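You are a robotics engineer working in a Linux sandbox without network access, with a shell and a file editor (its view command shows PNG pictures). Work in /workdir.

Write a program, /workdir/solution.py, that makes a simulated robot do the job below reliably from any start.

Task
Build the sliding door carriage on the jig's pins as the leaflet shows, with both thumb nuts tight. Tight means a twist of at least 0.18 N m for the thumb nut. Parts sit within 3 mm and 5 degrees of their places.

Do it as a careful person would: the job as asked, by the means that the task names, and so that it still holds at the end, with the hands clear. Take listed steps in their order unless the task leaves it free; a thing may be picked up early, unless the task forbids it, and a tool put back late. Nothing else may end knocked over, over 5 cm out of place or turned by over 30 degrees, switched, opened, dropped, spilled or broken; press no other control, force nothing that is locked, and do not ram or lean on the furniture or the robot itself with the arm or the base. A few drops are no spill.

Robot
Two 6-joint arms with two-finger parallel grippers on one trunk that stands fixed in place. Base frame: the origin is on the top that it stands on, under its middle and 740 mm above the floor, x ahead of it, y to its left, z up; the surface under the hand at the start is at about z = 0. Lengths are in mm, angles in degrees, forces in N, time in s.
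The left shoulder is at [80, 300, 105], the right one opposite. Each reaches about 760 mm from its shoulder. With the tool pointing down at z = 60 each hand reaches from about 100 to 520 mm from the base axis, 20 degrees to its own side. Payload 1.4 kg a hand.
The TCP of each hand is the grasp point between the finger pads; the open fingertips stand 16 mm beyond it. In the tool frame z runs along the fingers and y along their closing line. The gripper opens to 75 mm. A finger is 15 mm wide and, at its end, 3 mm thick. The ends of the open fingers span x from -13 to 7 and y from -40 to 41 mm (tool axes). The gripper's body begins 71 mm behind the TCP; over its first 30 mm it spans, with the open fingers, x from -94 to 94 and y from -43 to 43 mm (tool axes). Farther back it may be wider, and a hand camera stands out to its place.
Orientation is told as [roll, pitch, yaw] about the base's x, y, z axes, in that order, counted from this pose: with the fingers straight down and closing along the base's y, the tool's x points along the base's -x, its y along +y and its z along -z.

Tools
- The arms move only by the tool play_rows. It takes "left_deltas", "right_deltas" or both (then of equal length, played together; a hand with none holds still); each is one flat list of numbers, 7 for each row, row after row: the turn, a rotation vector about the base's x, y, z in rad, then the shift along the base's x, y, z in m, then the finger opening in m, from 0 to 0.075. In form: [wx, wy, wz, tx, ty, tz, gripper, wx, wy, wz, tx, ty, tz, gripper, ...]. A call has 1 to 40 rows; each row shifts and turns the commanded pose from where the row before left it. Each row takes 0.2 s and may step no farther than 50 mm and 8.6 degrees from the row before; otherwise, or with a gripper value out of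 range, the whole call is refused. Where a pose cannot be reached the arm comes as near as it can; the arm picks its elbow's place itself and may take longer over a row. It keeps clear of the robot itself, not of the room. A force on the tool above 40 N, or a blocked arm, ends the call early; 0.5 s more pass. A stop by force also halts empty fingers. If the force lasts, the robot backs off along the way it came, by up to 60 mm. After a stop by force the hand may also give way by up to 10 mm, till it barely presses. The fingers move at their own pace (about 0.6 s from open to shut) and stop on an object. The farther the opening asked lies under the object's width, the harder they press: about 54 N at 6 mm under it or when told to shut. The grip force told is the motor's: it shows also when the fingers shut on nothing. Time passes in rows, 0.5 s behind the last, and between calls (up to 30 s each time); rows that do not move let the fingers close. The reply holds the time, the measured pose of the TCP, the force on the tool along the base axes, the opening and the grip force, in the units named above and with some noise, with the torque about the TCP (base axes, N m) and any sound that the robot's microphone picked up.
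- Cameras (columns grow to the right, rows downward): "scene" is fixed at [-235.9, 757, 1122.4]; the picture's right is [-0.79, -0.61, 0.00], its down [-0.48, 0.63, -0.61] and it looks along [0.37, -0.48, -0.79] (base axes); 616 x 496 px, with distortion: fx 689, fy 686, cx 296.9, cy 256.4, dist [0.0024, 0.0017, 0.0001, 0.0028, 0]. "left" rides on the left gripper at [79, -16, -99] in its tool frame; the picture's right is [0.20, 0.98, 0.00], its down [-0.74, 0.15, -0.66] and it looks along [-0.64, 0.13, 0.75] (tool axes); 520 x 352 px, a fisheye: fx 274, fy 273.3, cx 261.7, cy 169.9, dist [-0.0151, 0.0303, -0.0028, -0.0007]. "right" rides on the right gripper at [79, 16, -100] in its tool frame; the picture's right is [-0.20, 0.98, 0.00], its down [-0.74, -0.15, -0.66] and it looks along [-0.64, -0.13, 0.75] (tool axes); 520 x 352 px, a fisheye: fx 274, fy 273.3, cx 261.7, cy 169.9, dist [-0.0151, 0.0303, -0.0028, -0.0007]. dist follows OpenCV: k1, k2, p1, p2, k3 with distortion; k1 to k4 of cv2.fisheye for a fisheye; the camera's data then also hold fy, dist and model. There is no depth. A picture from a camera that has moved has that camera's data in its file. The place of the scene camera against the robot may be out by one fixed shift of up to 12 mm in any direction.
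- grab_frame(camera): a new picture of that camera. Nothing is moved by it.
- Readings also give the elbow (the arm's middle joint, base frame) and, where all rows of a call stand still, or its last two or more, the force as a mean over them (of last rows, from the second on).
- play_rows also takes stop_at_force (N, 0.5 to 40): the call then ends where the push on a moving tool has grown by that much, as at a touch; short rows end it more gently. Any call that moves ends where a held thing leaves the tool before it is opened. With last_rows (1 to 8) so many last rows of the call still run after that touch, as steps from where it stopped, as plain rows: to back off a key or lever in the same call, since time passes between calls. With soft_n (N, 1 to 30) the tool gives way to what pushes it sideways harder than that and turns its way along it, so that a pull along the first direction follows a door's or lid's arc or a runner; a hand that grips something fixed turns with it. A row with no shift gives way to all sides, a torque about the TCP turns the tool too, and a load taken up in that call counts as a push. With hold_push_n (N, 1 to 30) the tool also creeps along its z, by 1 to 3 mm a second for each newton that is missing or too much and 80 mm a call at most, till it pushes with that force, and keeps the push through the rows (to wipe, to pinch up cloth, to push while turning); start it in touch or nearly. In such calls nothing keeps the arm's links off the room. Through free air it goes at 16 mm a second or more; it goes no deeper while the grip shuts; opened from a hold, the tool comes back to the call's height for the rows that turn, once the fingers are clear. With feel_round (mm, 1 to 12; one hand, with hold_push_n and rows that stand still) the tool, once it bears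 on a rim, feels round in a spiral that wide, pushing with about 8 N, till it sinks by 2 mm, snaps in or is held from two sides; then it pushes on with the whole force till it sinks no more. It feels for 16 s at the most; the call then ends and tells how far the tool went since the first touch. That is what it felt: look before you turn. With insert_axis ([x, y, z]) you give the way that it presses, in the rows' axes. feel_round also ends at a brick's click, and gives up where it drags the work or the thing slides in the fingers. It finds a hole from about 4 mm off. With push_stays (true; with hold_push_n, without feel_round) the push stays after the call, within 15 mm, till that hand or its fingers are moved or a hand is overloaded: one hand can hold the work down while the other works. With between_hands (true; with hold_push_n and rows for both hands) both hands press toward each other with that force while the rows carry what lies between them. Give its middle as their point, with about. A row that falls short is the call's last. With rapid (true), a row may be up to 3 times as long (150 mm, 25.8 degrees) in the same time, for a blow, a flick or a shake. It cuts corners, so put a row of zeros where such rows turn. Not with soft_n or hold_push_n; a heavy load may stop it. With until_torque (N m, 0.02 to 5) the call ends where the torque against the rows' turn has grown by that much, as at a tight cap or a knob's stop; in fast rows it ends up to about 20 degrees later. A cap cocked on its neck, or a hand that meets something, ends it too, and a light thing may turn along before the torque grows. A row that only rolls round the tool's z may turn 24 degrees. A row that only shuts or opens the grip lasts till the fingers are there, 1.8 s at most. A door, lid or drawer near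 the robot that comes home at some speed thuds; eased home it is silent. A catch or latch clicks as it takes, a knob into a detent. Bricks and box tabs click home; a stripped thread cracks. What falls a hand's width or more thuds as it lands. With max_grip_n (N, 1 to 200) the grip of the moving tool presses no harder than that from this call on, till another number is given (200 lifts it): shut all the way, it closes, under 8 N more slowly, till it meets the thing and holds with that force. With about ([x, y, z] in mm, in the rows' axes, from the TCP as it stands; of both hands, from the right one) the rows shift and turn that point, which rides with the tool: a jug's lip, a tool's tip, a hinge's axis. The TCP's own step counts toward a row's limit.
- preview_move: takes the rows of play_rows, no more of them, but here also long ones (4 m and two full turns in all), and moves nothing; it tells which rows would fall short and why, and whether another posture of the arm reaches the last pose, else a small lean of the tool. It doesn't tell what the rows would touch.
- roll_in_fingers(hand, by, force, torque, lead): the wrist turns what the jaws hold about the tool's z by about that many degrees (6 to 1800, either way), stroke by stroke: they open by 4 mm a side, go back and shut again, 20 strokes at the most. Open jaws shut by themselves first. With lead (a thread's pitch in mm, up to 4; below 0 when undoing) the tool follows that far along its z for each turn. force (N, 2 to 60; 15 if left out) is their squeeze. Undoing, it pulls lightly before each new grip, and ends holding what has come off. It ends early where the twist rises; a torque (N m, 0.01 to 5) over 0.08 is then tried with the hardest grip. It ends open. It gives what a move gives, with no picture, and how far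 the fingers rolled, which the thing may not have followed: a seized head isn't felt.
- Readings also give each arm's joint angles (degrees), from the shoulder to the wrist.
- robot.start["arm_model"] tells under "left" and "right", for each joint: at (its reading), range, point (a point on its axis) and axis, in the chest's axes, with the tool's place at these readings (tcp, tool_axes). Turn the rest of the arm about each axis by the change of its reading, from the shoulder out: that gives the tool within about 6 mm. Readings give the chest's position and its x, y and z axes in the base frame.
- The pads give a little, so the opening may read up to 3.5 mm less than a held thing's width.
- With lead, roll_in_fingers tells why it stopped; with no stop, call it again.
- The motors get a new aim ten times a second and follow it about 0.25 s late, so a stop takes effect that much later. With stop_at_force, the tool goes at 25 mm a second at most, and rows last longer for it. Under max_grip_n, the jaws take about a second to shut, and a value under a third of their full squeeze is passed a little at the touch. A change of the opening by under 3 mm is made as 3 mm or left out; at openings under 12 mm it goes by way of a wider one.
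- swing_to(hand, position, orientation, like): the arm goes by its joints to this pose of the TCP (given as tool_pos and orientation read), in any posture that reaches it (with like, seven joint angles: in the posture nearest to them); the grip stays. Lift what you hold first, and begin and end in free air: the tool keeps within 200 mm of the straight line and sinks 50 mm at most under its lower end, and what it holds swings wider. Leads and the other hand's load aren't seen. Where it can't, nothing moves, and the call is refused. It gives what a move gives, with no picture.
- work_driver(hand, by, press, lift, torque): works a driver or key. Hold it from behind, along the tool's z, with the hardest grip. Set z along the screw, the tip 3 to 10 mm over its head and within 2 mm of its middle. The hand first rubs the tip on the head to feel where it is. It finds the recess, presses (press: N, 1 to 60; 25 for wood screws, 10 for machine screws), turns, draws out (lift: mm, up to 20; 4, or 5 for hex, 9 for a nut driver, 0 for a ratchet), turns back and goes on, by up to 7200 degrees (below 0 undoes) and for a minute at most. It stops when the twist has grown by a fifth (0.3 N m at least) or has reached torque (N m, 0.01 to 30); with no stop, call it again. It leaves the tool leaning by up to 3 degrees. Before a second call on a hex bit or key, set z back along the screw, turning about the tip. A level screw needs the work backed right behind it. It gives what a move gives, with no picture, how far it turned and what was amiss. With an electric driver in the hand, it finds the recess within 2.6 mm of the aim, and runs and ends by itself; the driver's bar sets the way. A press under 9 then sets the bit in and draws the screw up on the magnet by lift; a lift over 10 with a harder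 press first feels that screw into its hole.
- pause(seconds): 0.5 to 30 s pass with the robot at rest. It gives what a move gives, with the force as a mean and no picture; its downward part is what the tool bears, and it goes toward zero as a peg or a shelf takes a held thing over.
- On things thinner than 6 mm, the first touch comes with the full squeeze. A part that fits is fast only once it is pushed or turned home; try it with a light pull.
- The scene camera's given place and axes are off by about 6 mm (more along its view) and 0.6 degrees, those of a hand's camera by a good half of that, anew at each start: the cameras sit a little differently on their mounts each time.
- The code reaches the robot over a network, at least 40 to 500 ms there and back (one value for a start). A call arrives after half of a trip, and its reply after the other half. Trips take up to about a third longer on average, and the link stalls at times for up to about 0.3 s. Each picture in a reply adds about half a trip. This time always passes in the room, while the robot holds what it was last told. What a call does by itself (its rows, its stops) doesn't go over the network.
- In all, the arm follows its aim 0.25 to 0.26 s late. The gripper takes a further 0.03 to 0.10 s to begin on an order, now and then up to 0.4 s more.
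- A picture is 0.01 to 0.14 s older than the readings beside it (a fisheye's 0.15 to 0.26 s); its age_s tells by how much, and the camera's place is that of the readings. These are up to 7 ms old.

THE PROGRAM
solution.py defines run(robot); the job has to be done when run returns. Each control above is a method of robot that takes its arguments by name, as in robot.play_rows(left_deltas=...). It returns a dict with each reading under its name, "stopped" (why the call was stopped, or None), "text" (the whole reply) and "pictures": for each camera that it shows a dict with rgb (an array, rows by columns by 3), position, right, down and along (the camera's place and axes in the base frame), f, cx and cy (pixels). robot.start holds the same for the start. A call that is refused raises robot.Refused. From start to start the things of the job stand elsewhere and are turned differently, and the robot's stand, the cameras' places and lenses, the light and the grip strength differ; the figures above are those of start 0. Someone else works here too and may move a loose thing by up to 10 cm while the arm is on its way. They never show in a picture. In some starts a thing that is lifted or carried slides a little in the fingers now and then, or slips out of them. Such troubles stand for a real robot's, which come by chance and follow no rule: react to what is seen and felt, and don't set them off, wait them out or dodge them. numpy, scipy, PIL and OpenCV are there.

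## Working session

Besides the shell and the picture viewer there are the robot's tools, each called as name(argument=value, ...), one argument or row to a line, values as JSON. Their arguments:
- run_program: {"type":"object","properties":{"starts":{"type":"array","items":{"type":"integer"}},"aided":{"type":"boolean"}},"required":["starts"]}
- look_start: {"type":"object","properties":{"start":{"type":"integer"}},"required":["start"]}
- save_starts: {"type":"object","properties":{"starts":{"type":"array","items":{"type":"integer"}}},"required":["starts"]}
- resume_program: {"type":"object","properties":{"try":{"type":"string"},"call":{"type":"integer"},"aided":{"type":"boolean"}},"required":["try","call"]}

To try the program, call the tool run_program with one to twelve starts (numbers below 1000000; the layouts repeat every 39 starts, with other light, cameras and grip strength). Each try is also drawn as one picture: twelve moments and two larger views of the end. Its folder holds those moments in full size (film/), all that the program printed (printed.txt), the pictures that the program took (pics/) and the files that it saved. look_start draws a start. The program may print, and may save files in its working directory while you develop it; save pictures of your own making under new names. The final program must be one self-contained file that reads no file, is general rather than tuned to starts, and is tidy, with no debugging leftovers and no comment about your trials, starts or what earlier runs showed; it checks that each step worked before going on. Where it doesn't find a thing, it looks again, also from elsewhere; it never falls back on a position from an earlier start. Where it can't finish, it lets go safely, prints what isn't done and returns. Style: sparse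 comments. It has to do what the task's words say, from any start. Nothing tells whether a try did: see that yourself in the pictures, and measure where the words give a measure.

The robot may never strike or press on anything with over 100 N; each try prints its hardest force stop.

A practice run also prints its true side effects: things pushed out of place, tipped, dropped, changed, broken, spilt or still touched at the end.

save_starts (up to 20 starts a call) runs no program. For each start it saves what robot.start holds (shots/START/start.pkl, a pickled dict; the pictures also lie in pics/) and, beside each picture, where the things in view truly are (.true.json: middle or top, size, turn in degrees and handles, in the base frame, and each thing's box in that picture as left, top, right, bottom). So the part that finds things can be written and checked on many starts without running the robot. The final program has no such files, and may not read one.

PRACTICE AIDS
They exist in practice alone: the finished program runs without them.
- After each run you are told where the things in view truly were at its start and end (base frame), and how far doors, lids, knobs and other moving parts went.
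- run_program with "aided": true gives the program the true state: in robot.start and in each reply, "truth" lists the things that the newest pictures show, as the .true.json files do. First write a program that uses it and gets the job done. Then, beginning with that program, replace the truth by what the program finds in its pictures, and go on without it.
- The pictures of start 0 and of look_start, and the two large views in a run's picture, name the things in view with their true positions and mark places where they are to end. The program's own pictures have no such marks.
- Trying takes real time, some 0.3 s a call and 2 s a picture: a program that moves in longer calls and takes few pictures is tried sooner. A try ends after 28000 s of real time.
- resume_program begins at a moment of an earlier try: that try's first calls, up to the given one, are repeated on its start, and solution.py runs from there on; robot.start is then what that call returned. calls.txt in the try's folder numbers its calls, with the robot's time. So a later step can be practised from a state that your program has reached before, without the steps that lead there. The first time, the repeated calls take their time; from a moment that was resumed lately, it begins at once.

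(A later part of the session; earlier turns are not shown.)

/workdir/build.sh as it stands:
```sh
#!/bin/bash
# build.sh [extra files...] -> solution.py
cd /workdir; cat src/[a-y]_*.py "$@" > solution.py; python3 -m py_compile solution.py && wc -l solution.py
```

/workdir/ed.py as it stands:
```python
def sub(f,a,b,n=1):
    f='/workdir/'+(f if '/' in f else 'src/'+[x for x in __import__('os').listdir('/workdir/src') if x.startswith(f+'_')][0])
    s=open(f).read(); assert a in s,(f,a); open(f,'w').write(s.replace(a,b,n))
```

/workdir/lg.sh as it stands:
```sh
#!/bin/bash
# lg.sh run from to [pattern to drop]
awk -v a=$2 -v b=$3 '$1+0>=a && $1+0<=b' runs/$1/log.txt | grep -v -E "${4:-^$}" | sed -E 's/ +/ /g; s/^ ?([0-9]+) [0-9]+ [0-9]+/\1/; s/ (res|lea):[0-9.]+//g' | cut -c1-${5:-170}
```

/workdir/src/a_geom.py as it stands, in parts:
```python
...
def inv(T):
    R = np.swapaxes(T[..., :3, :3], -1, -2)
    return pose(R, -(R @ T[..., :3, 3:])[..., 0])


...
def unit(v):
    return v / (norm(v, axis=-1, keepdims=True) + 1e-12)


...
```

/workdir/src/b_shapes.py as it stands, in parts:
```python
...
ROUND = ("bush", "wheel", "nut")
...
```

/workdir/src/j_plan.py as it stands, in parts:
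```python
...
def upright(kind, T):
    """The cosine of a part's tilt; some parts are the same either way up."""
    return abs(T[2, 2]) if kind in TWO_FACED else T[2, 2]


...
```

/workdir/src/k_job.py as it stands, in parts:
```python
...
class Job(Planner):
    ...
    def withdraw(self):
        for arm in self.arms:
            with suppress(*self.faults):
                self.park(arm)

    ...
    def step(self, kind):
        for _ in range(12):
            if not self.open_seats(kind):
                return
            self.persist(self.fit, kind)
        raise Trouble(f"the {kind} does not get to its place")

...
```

View /workdir/v/m.png

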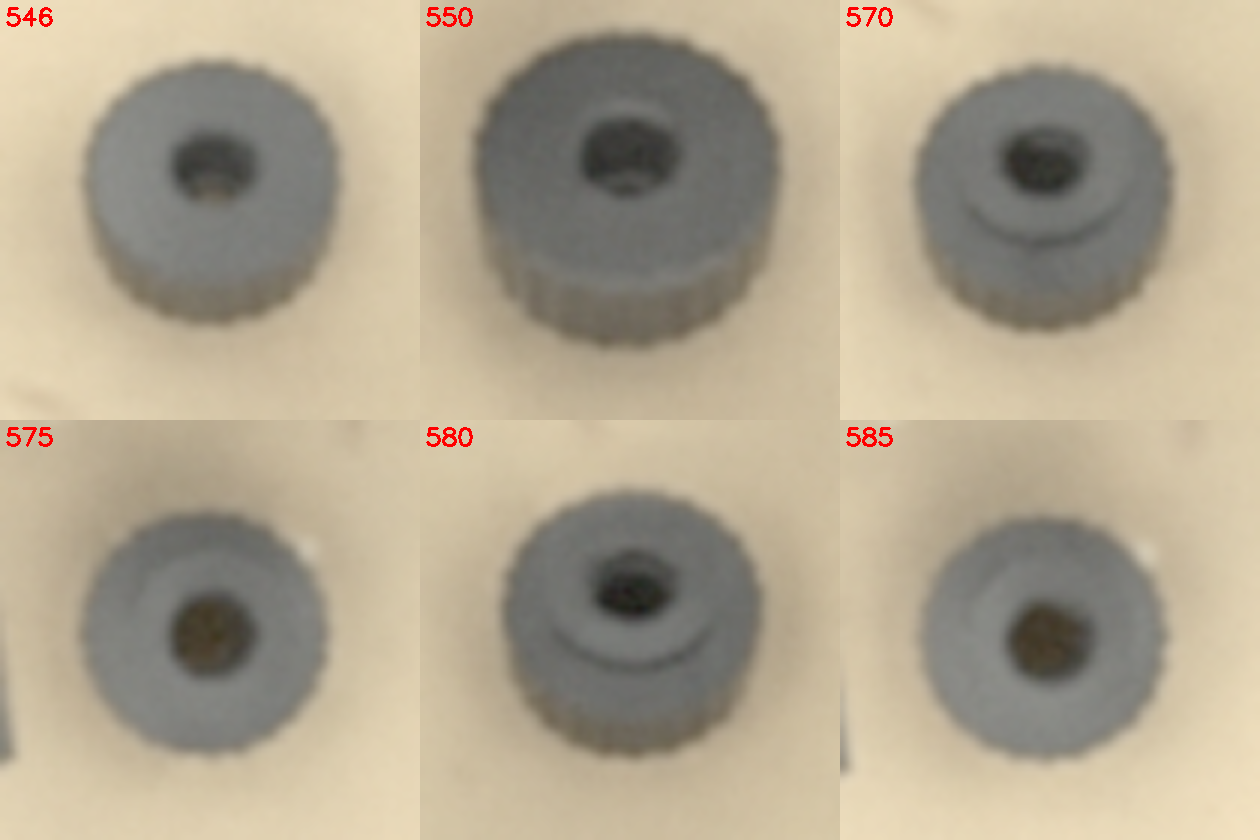

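```bash
cd /workdir && python3 - <<'EOF'
from ed import sub
sub('k', '''            if upright(kind, inv(T) @ best) > 0.9 and ((inv(T) @ best)[0, 0] > 0.5 or kind in ROUND + ("bar",)):
                return True
''', '''            change, end_on = inv(T) @ best, kind == "nut" and abs(unit(T[:3, 3]) @ T[:3, 2]) > 0.93
            if end_on or upright(kind, change) > 0.9 and (change[0, 0] > 0.5 or kind in ROUND + ("bar",)):
                return True
''')
EOF
cp runs/036_start2048/W0570.gz runs/036_start2048/cp_570.gz && cat > exp/r2048.py <<'EOF'
def _go(t):
    w=t[0]
    LIMIT[0]=1150
    w.step('nut')
    w.withdraw()
RESUME=('/workdir/runs/036_start2048/cp_570.gz',_go)
EOF
./build.sh exp/dev.py exp/r2048.py
```

```text
2228 solution.py
```

resume_program(
  try="036_start2048",
  call=570,
)

```text
start 2048: the program ran to its end; ended at 944 s after 192 calls; force stops 0; side effects: none; picture: runs/037_start2048/film.png
truly, at the start (base frame, mm): carriage frame middle [291.0, 318.0, 32.0], turned -119.0 degrees; axle bush middle [409.0, 378.0, 10.0], turned -124.0 degrees; grooved door wheel middle [278.0, 4.0, 8.0], turned 62.0 degrees; axle bush middle [287.0, -177.0, 10.0], turned 34.0 degrees; grooved door wheel middle [446.0, -256.0, 8.0], turned -135.0 degrees; anti-jump block middle [454.0, -415.0, 9.0], turned -173.0 degrees; end buffer middle [467.0, -161.0, 9.0], turned -73.0 degrees; track wiper middle [427.0, 195.0, 9.0], turned 161.0 degrees; cover bar middle [603.0, -361.0, 9.0], turned 103.0 degrees; thumb nut middle [464.0, 295.0, 8.0], turned -172.0 degrees; leaflet middle [630.0, 59.0, 133.0], turned -84.0 degrees; taped screw carton middle [750.0, 510.0, 30.0], turned -84.0 degrees
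truly, at the end (base frame, mm): carriage frame middle [382.0, -30.0, 40.0], turned -90.0 degrees; grooved door wheel middle [370.0, 12.0, 36.0], turned 31.0 degrees; grooved door wheel middle [369.0, -72.0, 36.0], turned -45.0 degrees; anti-jump block middle [360.0, -30.0, 35.0], turned -90.0 degrees; end buffer middle [369.0, -115.0, 35.0], turned -90.0 degrees; track wiper middle [369.0, 54.0, 35.0], turned -90.0 degrees; cover bar middle [369.0, -30.0, 54.0], turned 90.0 degrees; thumb nut middle [370.0, 13.0, 65.0], turned 68.0 degrees; thumb nut middle [369.0, -73.0, 65.0], turned 25.0 degrees
Mishap while fitting the nut: something is under the fingers
```

```bash
cd /workdir && ./lg.sh 037_start2048 0 1200 'STOP preview| at \[' | head -90
```

```text
570 CHECKPOINT nut
572 plan nut 0.13 right [ 202.6 -151.4 -0. ] tilt 0 w28/44 seat [43. 0. 38.]
579 SWAY [3.28 0.26]
579 look r blo:0.69 nut:0.49 
579 any nut [ 203. -151. -0.] 1.61 up [ 0.01 0.01 -1. ]
579 forget nut [ 203. -151. -0.] 0
579 FALLEN nut [ 204. -150. 16.] up [ 0.01 0.01 -1. ] 0.6587014625383415
579 plan nut 2.16 right [ 204. -150.4 16.4] tilt 40 w28/44 RELAY [ 491. -370. 16.]
584 look r jig:0.81 fra:0.78 bar:0.82 blo:0.69 wip:0.83 buf:0.76 whe:0.88 nut:0.68 
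584 any nut [ 204. -150. 17.] 1.74 up [-0. 0. 1.]
584 plan nut 2.15 right [ 203.6 -150.3 16.8] tilt 40 w28/44 RELAY [ 282. -205. 16.]
588 look r jig:0.75 fra:0.77 bar:0.76 blo:0.71 buf:0.82 whe:0.87 whe:0.85 nut:0.76 
588 any nut [ 204. -150. 17.] 1.79 up [-0. -0.01 -1. ]
599 descended [0.21 0.38 0.43] [0.23 0.35 0.88]
600 grip 20.0 -> 26.2 [-1.5 1.3 7.8] 45.5
604 look r jig:0.87 bar:0.81 blo:0.79 buf:0.61 whe:0.87 nut:0.76 held [-0.02 0.19 -0.02 0.48 -0.11 -0.07]
606 home
611 homed 0.3
612 grip 43.2 -> 43.2 [ 0.4 -0.4 -0.2] 0.1
613 forget nut [ 282. -205. 16.] 0
613 PUT nut [ 281.66 -205.25 16.39] tilt 80.0 yaw 115.0
614 look s jig:0.91 fra:0.66 bar:0.60 blo:0.00 wip:0.65 buf:0.48 whe:0.42 
619 any nut [ 288. -202. 0.] 1.49 up [ 0.88 0.47 -0. ]
619 FALLEN nut [ 280. -206. 14.] up [ 0.88 0.47 -0. ] 0.7158863097548955
619 look r wip:0.58 nut:0.72 
619 plan nut 3.60 right [ 280.3 -206.1 14. ] tilt 70 w28/44 RELAY [ 391. -343. 4.]
622 grip 44.0 -> 44.3 [0.4 0.4 0.5] 0.2
625 look r bar:0.73 buf:0.00 nut:0.00 nut:0.64 
625 any nut [ 280. -206. 14.] 1.51 up [ 0.89 0.46 -0.01]
625 plan nut 3.68 right [ 280.2 -206. 14.1] tilt 70 w28/44 RELAY [ 365. -315. 4.]
629 look r bar:0.82 blo:0.80 nut:0.00 nut:0.73 
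629 any nut [ 280. -206. 14.] 1.56 up [ 0.88 0.48 -0.01]
634 descended [ 0.17 -0.27 0.26] [-0.38 -0.27 3.79]
634 PRINT Mishap while fitting the nut: something is under the fingers
635 plan nut 4.75 right [ 280.1 -205.9 14.2] tilt 70 w28/44 RELAY [284. -9. 4.]
639 look r bar:0.43 buf:0.70 nut:0.39 nut:0.67 
639 any nut [ 280. -206. 14.] 1.51 up [ 0.89 0.45 -0.01]
639 plan nut 4.76 right [ 280. -205.8 14.2] tilt 70 w28/44 RELAY [ 391. -343. 4.]
643 look r bar:0.77 nut:0.00 nut:0.68 
643 any nut [ 280. -206. 15.] 1.54 up [ 0.88 0.47 -0.01]
646 descended [ 0.04 -0.01 0.05] [-0.14 -0.23 -1.01]
647 grip 20.0 -> 26.7 [-1.2 0.6 -0.1] 57.2
651 look r jig:0.77 bar:0.65 blo:0.84 buf:0.59 nut:0.52 nut:0.55 held [ 0.02 -0.78 -0.05 -0.02 0.02 0.08]
653 home
659 homed -0.8
660 grip 43.7 -> 43.7 [-1.1 0.1 0.8] 0.1
661 forget nut [ 391. -343. 4.] 0
661 PUT nut [ 391.02 -342.86 4.32] tilt 30.0 yaw -17.2
662 look s jig:0.88 bar:0.79 blo:0.70 wip:0.72 whe:0.74 
666 plant nut [ 385. -343. -0.] 0 
666 look r nut:0.86 
666 plan nut 0.21 right [ 385.3 -343.1 -0. ] tilt 0 w28/44 seat [43. 0. 38.]
668 grip 44.0 -> 44.3 [0.3 1.1 0.4] 0.1
671 look r jig:0.75 nut:0.83 
671 any nut [ 385. -344. -0.] 1.77 up [0. 0. 1.]
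671 plan nut 0.13 right [ 385.2 -343.5 -0. ] tilt 0 w28/44 seat [43. 0. 38.]
675 look r nut:0.90 
675 any nut [ 385. -344. -0.] 1.84 up [-0. 0. 1.]
678 descended [ 0.01 -0.34 0.17] [0. 0.01 0.53]
679 grip 20.0 -> 26.5 [ 0.5 -0.5 1.8] 57.0
683 look r jig:0.73 buf:0.77 nut:0.75 held [-0.04 0.67 0. -0.06 0. 0.48]
687 look r jig:0.81 bar:0.74 blo:0.85 wip:0.80 buf:0.81 nut:0.69 nut:0.75 held [-0.1 0.71 0. -0.21 -0.01 0.69]
691 descended [ 0.21 -0.02 -0.09] [0.1 0.44 0.67]
694 look r jig:0.79 bar:0.74 blo:0.86 wip:0.82 buf:0.81 nut:0.64 nut:0.77 held [-0.19 0.67 0. -0.34 -0.02 0.84]
694 insert nut 6
701 descended [ 0.1 0.25 -0.09] [-0.2 0.02 -2.55]
702 home
705 homed 0.1
706 grip 43.5 -> 43.5 [ 1. 1. -0.3] 0.1
710 look r jig:0.81 bar:0.72 blo:0.88 wip:0.83 buf:0.75 nut:0.53 nut:0.86 
710 PUT nut [42.98 0.52 37.89] tilt 0.1 yaw 120.0
710 plan nut 0.27 left [474.6 285.8 -0.1] tilt 0 w28/44 seat [-43. 0. 38.]
717 look l nut:0.84 
717 plan nut 0.16 left [474.5 285.8 -0.1] tilt 0 w28/44 seat [-43. 0. 38.]
721 look l nut:0.89 
725 descended [ 0.06 -0.14 -0.19] [ 0.28 -0.24 -0.96]
726 grip 20.0 -> 26.5 [-0.2 -0.7 0.6] 57.6
730 look l nut:0.79 held [ 0.03 0.02 -0. -0.08 0.03 0.01]
734 look l jig:0.94 bar:0.92 wip:0.81 whe:0.80 nut:0.74 nut:0.56 held [ 0.07 -0.02 -0. -0.08 0.06 0.02]
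736 descended [0.56 0.1 0.3 ] [-0.21 0.79 -1.24]
739 look l jig:0.93 bar:0.88 wip:0.85 nut:0.70 nut:0.68 held [ 0.1 -0.08 -0. -0.1 0.08 0.03]
739 insert nut 6
751 descended [0.39 0.09 0.15] [-0.02 0.22 -2.07]
752 home
755 homed 0.1
756 grip 43.5 -> 43.5 [-0.1 0.3 -0.4] 0.0
760 look l jig:0.93 bar:0.84 blo:0.83 wip:0.89 whe:0.65 whe:0.82 nut:0.74 nut:0.67 
760 PUT nut [-42.56 0.09 38.09] tilt 0.1 yaw -30.0
762 END pics 49
```

```bash
cd /workdir && sed -n 125,159p src/b_shapes.py; grep -h -E "Mishap.*(left the tool|slipped)" runs/0[123]*/printed.txt | sed -E 's/Mishap while fitting the ([a-z]+).*/\1/' | sort | uniq -c; grep -h FALLEN runs/0[123]*/log.txt | sed -E 's/.*FALLEN ([a-z]+).*up \[ *[-0-9.]+ +[-0-9.]+ +([-0-9.]+) *\].*/\1 \2/' | awk '{print $1, ($2>0.8?"up":$2<-0.6?"down":"side")}' | sort | uniq -c
```

```text
BOTH = (-1, 1)
STUD, TAB, PIN = 43.0, 77.0, 60.0
SHAPES = {
    "jig": Shape({"plywood": [(-125, 125, -60, 65.5, 0, 18)],
                  "beech": [(-125, 125, 43.4, 65.5, 18, 30)]
                  + [(s * PIN, 27.8, 3, 18, 32) for s in BOTH]},
                 bores=[(s * 113.5, y, 3.4, 18) for s in BOTH for y in (-48, 30.4)], step=3.5),
    "frame": Shape({"steel": [box(85, 26, 0, 8), box(4.5, 7.8, 8, 19.7)]
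                    + [box(12, 12, 0, 5, (s * PIN, 38)) for s in BOTH]
                    + [box(2.5, 7.8, 8, 19.7, (s * TAB, 0)) for s in BOTH]
                    + [(s * STUD, 0, 4, 8, 43.2) for s in BOTH]},
                   bores=[(s * PIN, 39.1, 4.7, 5) for s in BOTH], step=2.5),
    "bush": Shape({"brass": [(0, 0, 10.8, 0, 3), (0, 0, 7, 3, 18.8)]}, bores=[(0, 0, 4.6, 18.8)], step=1.5),
    "wheel": Shape({"white": [(0, 0, 22, 2, 14.9), (0, 0, 10, 0, 2)]}, bores=[(0, 0, 7.6, 14.9)]),
    "block": Shape({"red": [box(13, 18, 0, 18), (-8, 8, -36, -18, 0, 11)]},
                   slots=[(-5.55, 5.55, -8.6, 8.6, 18)]),
    "wiper": Shape({"orange": [(-12, 9, -17, 17, 0, 18)], "felt": [(-22, -12, -20, 20, 2, 16)]},
                   slots=[(-3.55, 3.55, -8.55, 8.55, 18)]),
    "buffer": Shape({"blue": [(-9, 12, -17, 17, 0, 18)]}, slots=[(-3.55, 3.55, -8.55, 8.55, 18)],
                    rounded={"black": [(12, 26, -8, 8, 1, 17)]}),
    "bar": Shape({"aluminium": [box(85, 14, 0, 5), box(18, 3.8, 5, 17)]},
                 bores=[(s * STUD, 0, 4.7, 5) for s in BOTH], step=2.5),
    "nut": Shape({"black": [(0, 0, 13.9, 4.6, 16.1), (0, 0, 8.8, 0, 4.6)]}, bores=[(0, 0, 4.55, 16.1)], step=1.5),
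    "rests": Shape({"beech": [box(6, 50, 0, 10.2, (-301 + s * 51.5, -80.3)) for s in BOTH]
                    + [box(6, 25, 0, 10.2, (300.7 + s * 61.3, -100.3)) for s in BOTH]
                    + [box(45.5, 5, 0, 6, (-301, -80.6)), box(55.3, 5, 0, 6, (300.7, -100.8))]}, step=4),
    "leaflet": Shape({"paper": [(-210, 210, 0, 302, -1.5, 0)]},
                     rounded={"stand": [(-205, 205, 0, 270, -150, -3)]}, step=10),
}
ROUND = ("bush", "wheel", "nut")
TWO_FACED = ("wiper", "buffer")


      1 Mishap while tightening the nuts: the left arm was stopped: stopped in row 12 (left hand): the held thing left the tool; the commanded pose is now the measured one
      1 Mishap while tightening the nuts: the left arm was stopped: stopped in row 13 (left hand): the held thing left the tool; the commanded pose is now the measured one
      5 Mishap while tightening the nuts: the left arm was stopped: stopped in row 14 (left hand): the held thing left the tool; the commanded pose is now the measured one
      1 Mishap while tightening the nuts: the left arm was stopped: stopped in row 28 (left hand): the held thing left the tool; the commanded pose is now the measured one
      6 bar
      1 buffer
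      2 bush
      8 frame
      3 nut
      1 wheel
      3 wiper
      5 bar up
      1 block down
      2 block side
     17 buffer side
      1 bush down
     12 bush side
      3 bush up
      4 frame up
     45 nut down
      1 nut side
     44 nut up
      3 wheel up
      2 wiper side
```

```bash
cd /workdir && python3 - <<'EOF'
from ed import sub
sub('k', '''            change, end_on = inv(T) @ best, kind == "nut" and abs(unit(T[:3, 3]) @ T[:3, 2]) > 0.93
''', '''            # Seen end on, a nut looks the same either way up.
            change, end_on = inv(T) @ best, kind == "nut" and abs(unit(T[:3, 3]) @ T[:3, 2]) > 0.93
''')
EOF
./build.sh && awk 'length>120' solution.py; python3 -m pyflakes solution.py 2>/dev/null; grep -n -E "open\(|pickle|truth|imwrite|\.save" solution.py; cp solution.py old/final_038.py; cp -r src old/src_038; head -30 solution.py
```

```text
2106 solution.py
"""Builds the sliding door carriage on its jig, guided by the cameras.

Lengths are in mm and angles in rad. A twist is (rotation vector, shift).
"""
from collections import namedtuple
from contextlib import suppress
from functools import cached_property

import cv2
import numpy as np
from scipy.spatial import cKDTree
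from scipy.spatial.distance import cdist
from scipy.spatial.transform import Rotation

EX, EY, EZ = np.eye(3)
DOWN = np.diag([-1.0, 1.0, -1.0, 1.0])
norm = np.linalg.norm
rad, deg = np.radians, np.degrees
rng = np.random.default_rng(0)


class Trouble(Exception):
    """A step that went wrong and may be tried again."""


# ---------------------------------------------------------------- geometry

def pose(R=np.eye(3), t=(0, 0, 0)):
    R, t = np.asarray(R, float), np.asarray(t, float)
    T = np.zeros(np.broadcast_shapes(R.shape[:-2], t.shape[:-1]) + (4, 4))
```

run_program(
  starts=[3004,3006,3007,3009,3010,3012,3013,3015],
)

```text
start 3004: the program ran to its end; ended at 1480 s after 1084 calls; force stops 0; side effects: none; picture: runs/038_start3004/film.png
truly, at the start (base frame, mm): carriage frame middle [228.0, 293.0, 28.0], turned 25.0 degrees; axle bush middle [335.0, 112.0, 10.0], turned 178.0 degrees; grooved door wheel middle [476.0, 81.0, 8.0], turned 9.0 degrees; axle bush middle [571.0, -430.0, 10.0], turned -130.0 degrees; grooved door wheel middle [248.0, -537.0, 8.0], turned 142.0 degrees; anti-jump block middle [438.0, -290.0, 9.0], turned 51.0 degrees; end buffer middle [341.0, -441.0, 9.0], turned -95.0 degrees; track wiper middle [128.0, -5.0, 9.0], turned 13.0 degrees; cover bar middle [211.0, -135.0, 9.0], turned 139.0 degrees; thumb nut middle [526.0, 322.0, 8.0], turned -27.0 degrees; thumb nut middle [366.0, -492.0, 8.0], turned 74.0 degrees; taped screw carton middle [750.0, 460.0, 30.0], turned -84.0 degrees; leaflet middle [648.0, -69.0, 133.0], turned -84.0 degrees
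truly, at the end (base frame, mm): carriage frame middle [382.0, -79.0, 40.0], turned -90.0 degrees; grooved door wheel middle [370.0, -36.0, 36.0], turned -37.0 degrees; grooved door wheel middle [370.0, -122.0, 36.0], turned -130.0 degrees; anti-jump block middle [361.0, -79.0, 35.0], turned -91.0 degrees; end buffer middle [369.0, -165.0, 35.0], turned -90.0 degrees; track wiper middle [371.0, 4.0, 35.0], turned -91.0 degrees; cover bar middle [370.0, -79.0, 53.0], turned -90.0 degrees; thumb nut middle [370.0, -36.0, 58.0], turned -54.0 degrees; thumb nut middle [370.0, -122.0, 58.0], turned 99.0 degrees

start 3006: the program ran to its end; ended at 1723 s after 1112 calls; force stops 0; side effects: none; picture: runs/038_start3006/film.png
truly, at the start (base frame, mm): carriage frame middle [232.0, 132.0, 22.0], turned 92.0 degrees; axle bush middle [423.0, 460.0, 10.0], turned 47.0 degrees; grooved door wheel middle [491.0, 388.0, 8.0], turned 107.0 degrees; axle bush middle [331.0, -320.0, 10.0], turned 50.0 degrees; grooved door wheel middle [326.0, -411.0, 8.0], turned -17.0 degrees; anti-jump block middle [380.0, -269.0, 9.0], turned 85.0 degrees; end buffer middle [380.0, -144.0, 9.0], turned -25.0 degrees; track wiper middle [308.0, 269.0, 9.0], turned -17.0 degrees; cover bar middle [215.0, -172.0, 10.0], turned 150.0 degrees; thumb nut middle [438.0, 211.0, 8.0], turned 47.0 degrees; thumb nut middle [281.0, -56.0, 8.0], turned -11.0 degrees; leaflet middle [626.0, 97.0, 133.0], turned -76.0 degrees
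truly, at the end (base frame, mm): carriage frame middle [382.0, 71.0, 40.0], turned -90.0 degrees; grooved door wheel middle [370.0, 113.0, 36.0], turned 46.0 degrees; grooved door wheel middle [370.0, 28.0, 36.0], turned 58.0 degrees; anti-jump block middle [361.0, 71.0, 35.0], turned -91.0 degrees; end buffer middle [370.0, -15.0, 35.0], turned -91.0 degrees; track wiper middle [371.0, 154.0, 35.0], turned -91.0 degrees; cover bar middle [370.0, 70.0, 53.0], turned 90.0 degrees; thumb nut middle [370.0, 28.0, 58.0], turned -133.0 degrees; thumb nut middle [370.0, 114.0, 58.0], turned -10.0 degrees
Mishap while fitting the frame: the right arm was stopped: stopped in row 26 (right hand): the held thing left the tool; the commanded pose is now the measured one
Mishap while fitting the buffer: the left arm was stopped: stopped in row 8 (left hand): the held thing left the tool; the commanded pose is now the measured one

start 3007: the program ran to its end; ended at 1350 s after 990 calls; force stops 0; side effects: none; picture: runs/038_start3007/film.png
truly, at the start (base frame, mm): carriage frame middle [222.0, -151.0, 22.0], turned 60.0 degrees; axle bush middle [460.0, -18.0, 10.0], turned 3.0 degrees; grooved door wheel middle [533.0, 176.0, 8.0], turned -68.0 degrees; axle bush middle [457.0, -80.0, 10.0], turned -89.0 degrees; grooved door wheel middle [237.0, -304.0, 8.0], turned -91.0 degrees; anti-jump block middle [356.0, -553.0, 9.0], turned 77.0 degrees; end buffer middle [448.0, -325.0, 9.0], turned 146.0 degrees; track wiper middle [233.0, 300.0, 9.0], turned -92.0 degrees; cover bar middle [510.0, -485.0, 9.0], turned 177.0 degrees; thumb nut middle [308.0, 61.0, 8.0], turned -8.0 degrees; thumb nut middle [469.0, -163.0, 8.0], turned 149.0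 degrees; leaflet middle [608.0, -89.0, 133.0], turned -89.0 degrees; taped screw carton middle [750.0, 410.0, 30.0], turned -84.0 degrees
truly, at the end (base frame, mm): carriage frame middle [382.0, -130.0, 40.0], turned -90.0 degrees; axle bush middle [370.0, -87.0, 35.0], turned 33.0 degrees; grooved door wheel middle [370.0, -87.0, 36.0], turned -69.0 degrees; axle bush middle [370.0, -172.0, 35.0], turned -60.0 degrees; grooved door wheel middle [369.0, -173.0, 36.0], turned -76.0 degrees; anti-jump block middle [361.0, -130.0, 35.0], turned -90.0 degrees; end buffer middle [369.0, -215.0, 35.0], turned -90.0 degrees; track wiper middle [370.0, -46.0, 35.0], turned -90.0 degrees; cover bar middle [370.0, -129.0, 53.0], turned -91.0 degrees; thumb nut middle [370.0, -172.0, 58.0], turned -97.0 degrees; thumb nut middle [370.0, -86.0, 58.0], turned -178.0 degrees

start 3009: the program ran to its end; ended at 1302 s after 994 calls; force stops 0; side effects: none; picture: runs/038_start3009/film.png
truly, at the start (base frame, mm): carriage frame middle [142.0, 127.0, 22.0], turned -155.0 degrees; axle bush middle [281.0, 60.0, 10.0], turned 107.0 degrees; grooved door wheel middle [220.0, 324.0, 8.0], turned -45.0 degrees; axle bush middle [191.0, -263.0, 10.0], turned -174.0 degrees; grooved door wheel middle [538.0, -285.0, 8.0], turned 21.0 degrees; anti-jump block middle [372.0, -283.0, 9.0], turned 176.0 degrees; end buffer middle [366.0, -154.0, 9.0], turned -132.0 degrees; track wiper middle [399.0, 381.0, 9.0], turned -36.0 degrees; cover bar middle [151.0, -68.0, 9.0], turned 90.0 degrees; thumb nut middle [436.0, -170.0, 8.0], turned 145.0 degrees; thumb nut middle [326.0, -378.0, 8.0], turned 79.0 degrees; leaflet middle [588.0, 69.0, 133.0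], turned -95.0 degrees
truly, at the end (base frame, mm): carriage frame middle [382.0, 20.0, 40.0], turned -90.0 degrees; grooved door wheel middle [371.0, 63.0, 36.0], turned -121.0 degrees; grooved door wheel middle [370.0, -22.0, 36.0], turned 125.0 degrees; anti-jump block middle [361.0, 21.0, 35.0], turned -91.0 degrees; end buffer middle [369.0, -65.0, 35.0], turned -91.0 degrees; track wiper middle [371.0, 104.0, 35.0], turned -91.0 degrees; cover bar middle [370.0, 20.0, 53.0], turned 89.0 degrees; thumb nut middle [370.0, 63.0, 58.0], turned 54.0 degrees; thumb nut middle [370.0, -23.0, 58.0], turned -156.0 degrees

start 3010: the program ran to its end; ended at 1261 s after 981 calls; force stops 0; side effects: none; picture: runs/038_start3010/film.png
truly, at the start (base frame, mm): carriage frame middle [297.0, 332.0, 32.0], turned -22.0 degrees; axle bush middle [485.0, 8.0, 10.0], turned 64.0 degrees; grooved door wheel middle [337.0, 487.0, 8.0], turned -145.0 degrees; axle bush middle [488.0, 138.0, 10.0], turned -11.0 degrees; grooved door wheel middle [394.0, -125.0, 8.0], turned -135.0 degrees; anti-jump block middle [313.0, -90.0, 9.0], turned 126.0 degrees; end buffer middle [122.0, -179.0, 9.0], turned -178.0 degrees; track wiper middle [500.0, 337.0, 9.0], turned -4.0 degrees; cover bar middle [190.0, 55.0, 9.0], turned -7.0 degrees; thumb nut middle [244.0, 114.0, 8.0], turned 80.0 degrees; thumb nut middle [492.0, 263.0, 8.0], turned 132.0 degrees; leaflet middle [655.0, 12.0, 133.0], turned -94.0 degrees
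truly, at the end (base frame, mm): carriage frame middle [382.0, 71.0, 40.0], turned -90.0 degrees; grooved door wheel middle [370.0, 114.0, 36.0], turned 140.0 degrees; grooved door wheel middle [370.0, 28.0, 36.0], turned -106.0 degrees; anti-jump block middle [361.0, 71.0, 35.0], turned -90.0 degrees; end buffer middle [370.0, -15.0, 35.0], turned -91.0 degrees; track wiper middle [371.0, 154.0, 35.0], turned -91.0 degrees; cover bar middle [370.0, 71.0, 53.0], turned -90.0 degrees; thumb nut middle [370.0, 28.0, 58.0], turned -2.0 degrees; thumb nut middle [370.0, 114.0, 58.0], turned 76.0 degrees

start 3012: the program ran to its end; ended at 1428 s after 1062 calls; force stops 0; side effects: none; picture: runs/038_start3012/film.png
truly, at the start (base frame, mm): carriage frame middle [315.0, 474.0, 29.0], turned 82.0 degrees; axle bush middle [162.0, 99.0, 10.0], turned -98.0 degrees; grooved door wheel middle [489.0, 372.0, 8.0], turned 3.0 degrees; axle bush middle [252.0, -118.0, 10.0], turned 113.0 degrees; grooved door wheel middle [418.0, -169.0, 8.0], turned -115.0 degrees; anti-jump block middle [278.0, 9.0, 9.0], turned 125.0 degrees; end buffer middle [180.0, -26.0, 9.0], turned -57.0 degrees; track wiper middle [274.0, 144.0, 9.0], turned 53.0 degrees; cover bar middle [181.0, -174.0, 9.0], turned -73.0 degrees; thumb nut middle [169.0, 147.0, 8.0], turned -6.0 degrees; thumb nut middle [464.0, -250.0, 8.0], turned -35.0 degrees; leaflet middle [628.0, 86.0, 133.0], turned -110.0 degrees
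truly, at the end (base frame, mm): carriage frame middle [382.0, 71.0, 40.0], turned -90.0 degrees; grooved door wheel middle [370.0, 114.0, 36.0], turned -42.0 degrees; grooved door wheel middle [370.0, 28.0, 36.0], turned -85.0 degrees; anti-jump block middle [361.0, 71.0, 35.0], turned -91.0 degrees; end buffer middle [370.0, -15.0, 35.0], turned -90.0 degrees; track wiper middle [370.0, 154.0, 35.0], turned -90.0 degrees; cover bar middle [370.0, 70.0, 53.0], turned -90.0 degrees; thumb nut middle [370.0, 114.0, 58.0], turned 28.0 degrees; thumb nut middle [370.0, 28.0, 58.0], turned -125.0 degrees
Mishap while fitting the bush: the grip missed
Mishap while fitting the wiper: the left arm was stopped: stopped in row 21 (left hand): the held thing left the tool; the commanded pose is now the measured one
Mishap while fitting the bar: the left arm was stopped: stopped in row 7 (left hand): the held thing left the tool; the commanded pose is now the measured one

start 3013: the program ran to its end; ended at 1402 s after 988 calls; force stops 0; side effects: none; picture: runs/038_start3013/film.png
truly, at the start (base frame, mm): carriage frame middle [155.0, 122.0, 22.0], turned 0.0 degrees; axle bush middle [304.0, 243.0, 10.0], turned 29.0 degrees; grooved door wheel middle [455.0, 315.0, 8.0], turned -145.0 degrees; axle bush middle [423.0, -183.0, 10.0], turned 155.0 degrees; grooved door wheel middle [375.0, -263.0, 8.0], turned 172.0 degrees; anti-jump block middle [389.0, -340.0, 9.0], turned -128.0 degrees; end buffer middle [277.0, -20.0, 9.0], turned -152.0 degrees; track wiper middle [379.0, 374.0, 9.0], turned 70.0 degrees; cover bar middle [160.0, -30.0, 9.0], turned 105.0 degrees; thumb nut middle [526.0, 402.0, 8.0], turned 4.0 degrees; thumb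 nut middle [470.0, -1.0, 8.0], turned 25.0 degrees; leaflet middle [648.0, 3.0, 133.0], turned -86.0 degrees
truly, at the end (base frame, mm): carriage frame middle [382.0, 71.0, 40.0], turned -90.0 degrees; grooved door wheel middle [370.0, 114.0, 36.0], turned -176.0 degrees; grooved door wheel middle [370.0, 28.0, 36.0], turned -143.0 degrees; anti-jump block middle [361.0, 71.0, 35.0], turned -90.0 degrees; end buffer middle [369.0, -15.0, 35.0], turned -90.0 degrees; track wiper middle [370.0, 154.0, 35.0], turned -90.0 degrees; cover bar middle [370.0, 71.0, 53.0], turned 90.0 degrees; thumb nut middle [370.0, 114.0, 58.0], turned 24.0 degrees; thumb nut middle [370.0, 28.0, 58.0], turned -159.0 degrees
Mishap while fitting the block: the right arm was stopped: stopped in row 7 (right hand): the held thing left the tool; the commanded pose is now the measured one
Mishap while fitting the wiper: the left arm was stopped: stopped in row 8 (left hand): the held thing left the tool; the commanded pose is now the measured one

start 3015: the program ran to its end; ended at 1388 s after 1073 calls; force stops 0; side effects: none; picture: runs/038_start3015/film.png
truly, at the start (base frame, mm): carriage frame middle [338.0, 451.0, 28.0], turned -180.0 degrees; axle bush middle [302.0, 281.0, 10.0], turned 123.0 degrees; grooved door wheel middle [281.0, 91.0, 8.0], turned -137.0 degrees; axle bush middle [362.0, -159.0, 10.0], turned 109.0 degrees; grooved door wheel middle [445.0, -258.0, 8.0], turned -95.0 degrees; anti-jump block middle [220.0, -215.0, 9.0], turned -133.0 degrees; end buffer middle [210.0, 93.0, 9.0], turned -29.0 degrees; track wiper middle [571.0, 415.0, 9.0], turned 1.0 degrees; cover bar middle [172.0, -52.0, 9.0], turned -180.0 degrees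; thumb nut middle [435.0, 325.0, 8.0], turned -145.0 degrees; thumb nut middle [477.0, 10.0, 8.0], turned -6.0 degrees; leaflet middle [656.0, 81.0, 133.0], turned -89.0 degrees
truly, at the end (base frame, mm): carriage frame middle [382.0, 70.0, 40.0], turned -90.0 degrees; grooved door wheel middle [369.0, 27.0, 36.0], turned -151.0 degrees; grooved door wheel middle [370.0, 114.0, 36.0], turned -50.0 degrees; anti-jump block middle [361.0, 71.0, 35.0], turned -90.0 degrees; end buffer middle [370.0, -15.0, 35.0], turned -90.0 degrees; track wiper middle [371.0, 154.0, 35.0], turned -90.0 degrees; cover bar middle [370.0, 70.0, 53.0], turned 89.0 degrees; thumb nut middle [370.0, 114.0, 58.0], turned 167.0 degrees; thumb nut middle [370.0, 28.0, 58.0], turned 174.0 degrees
```

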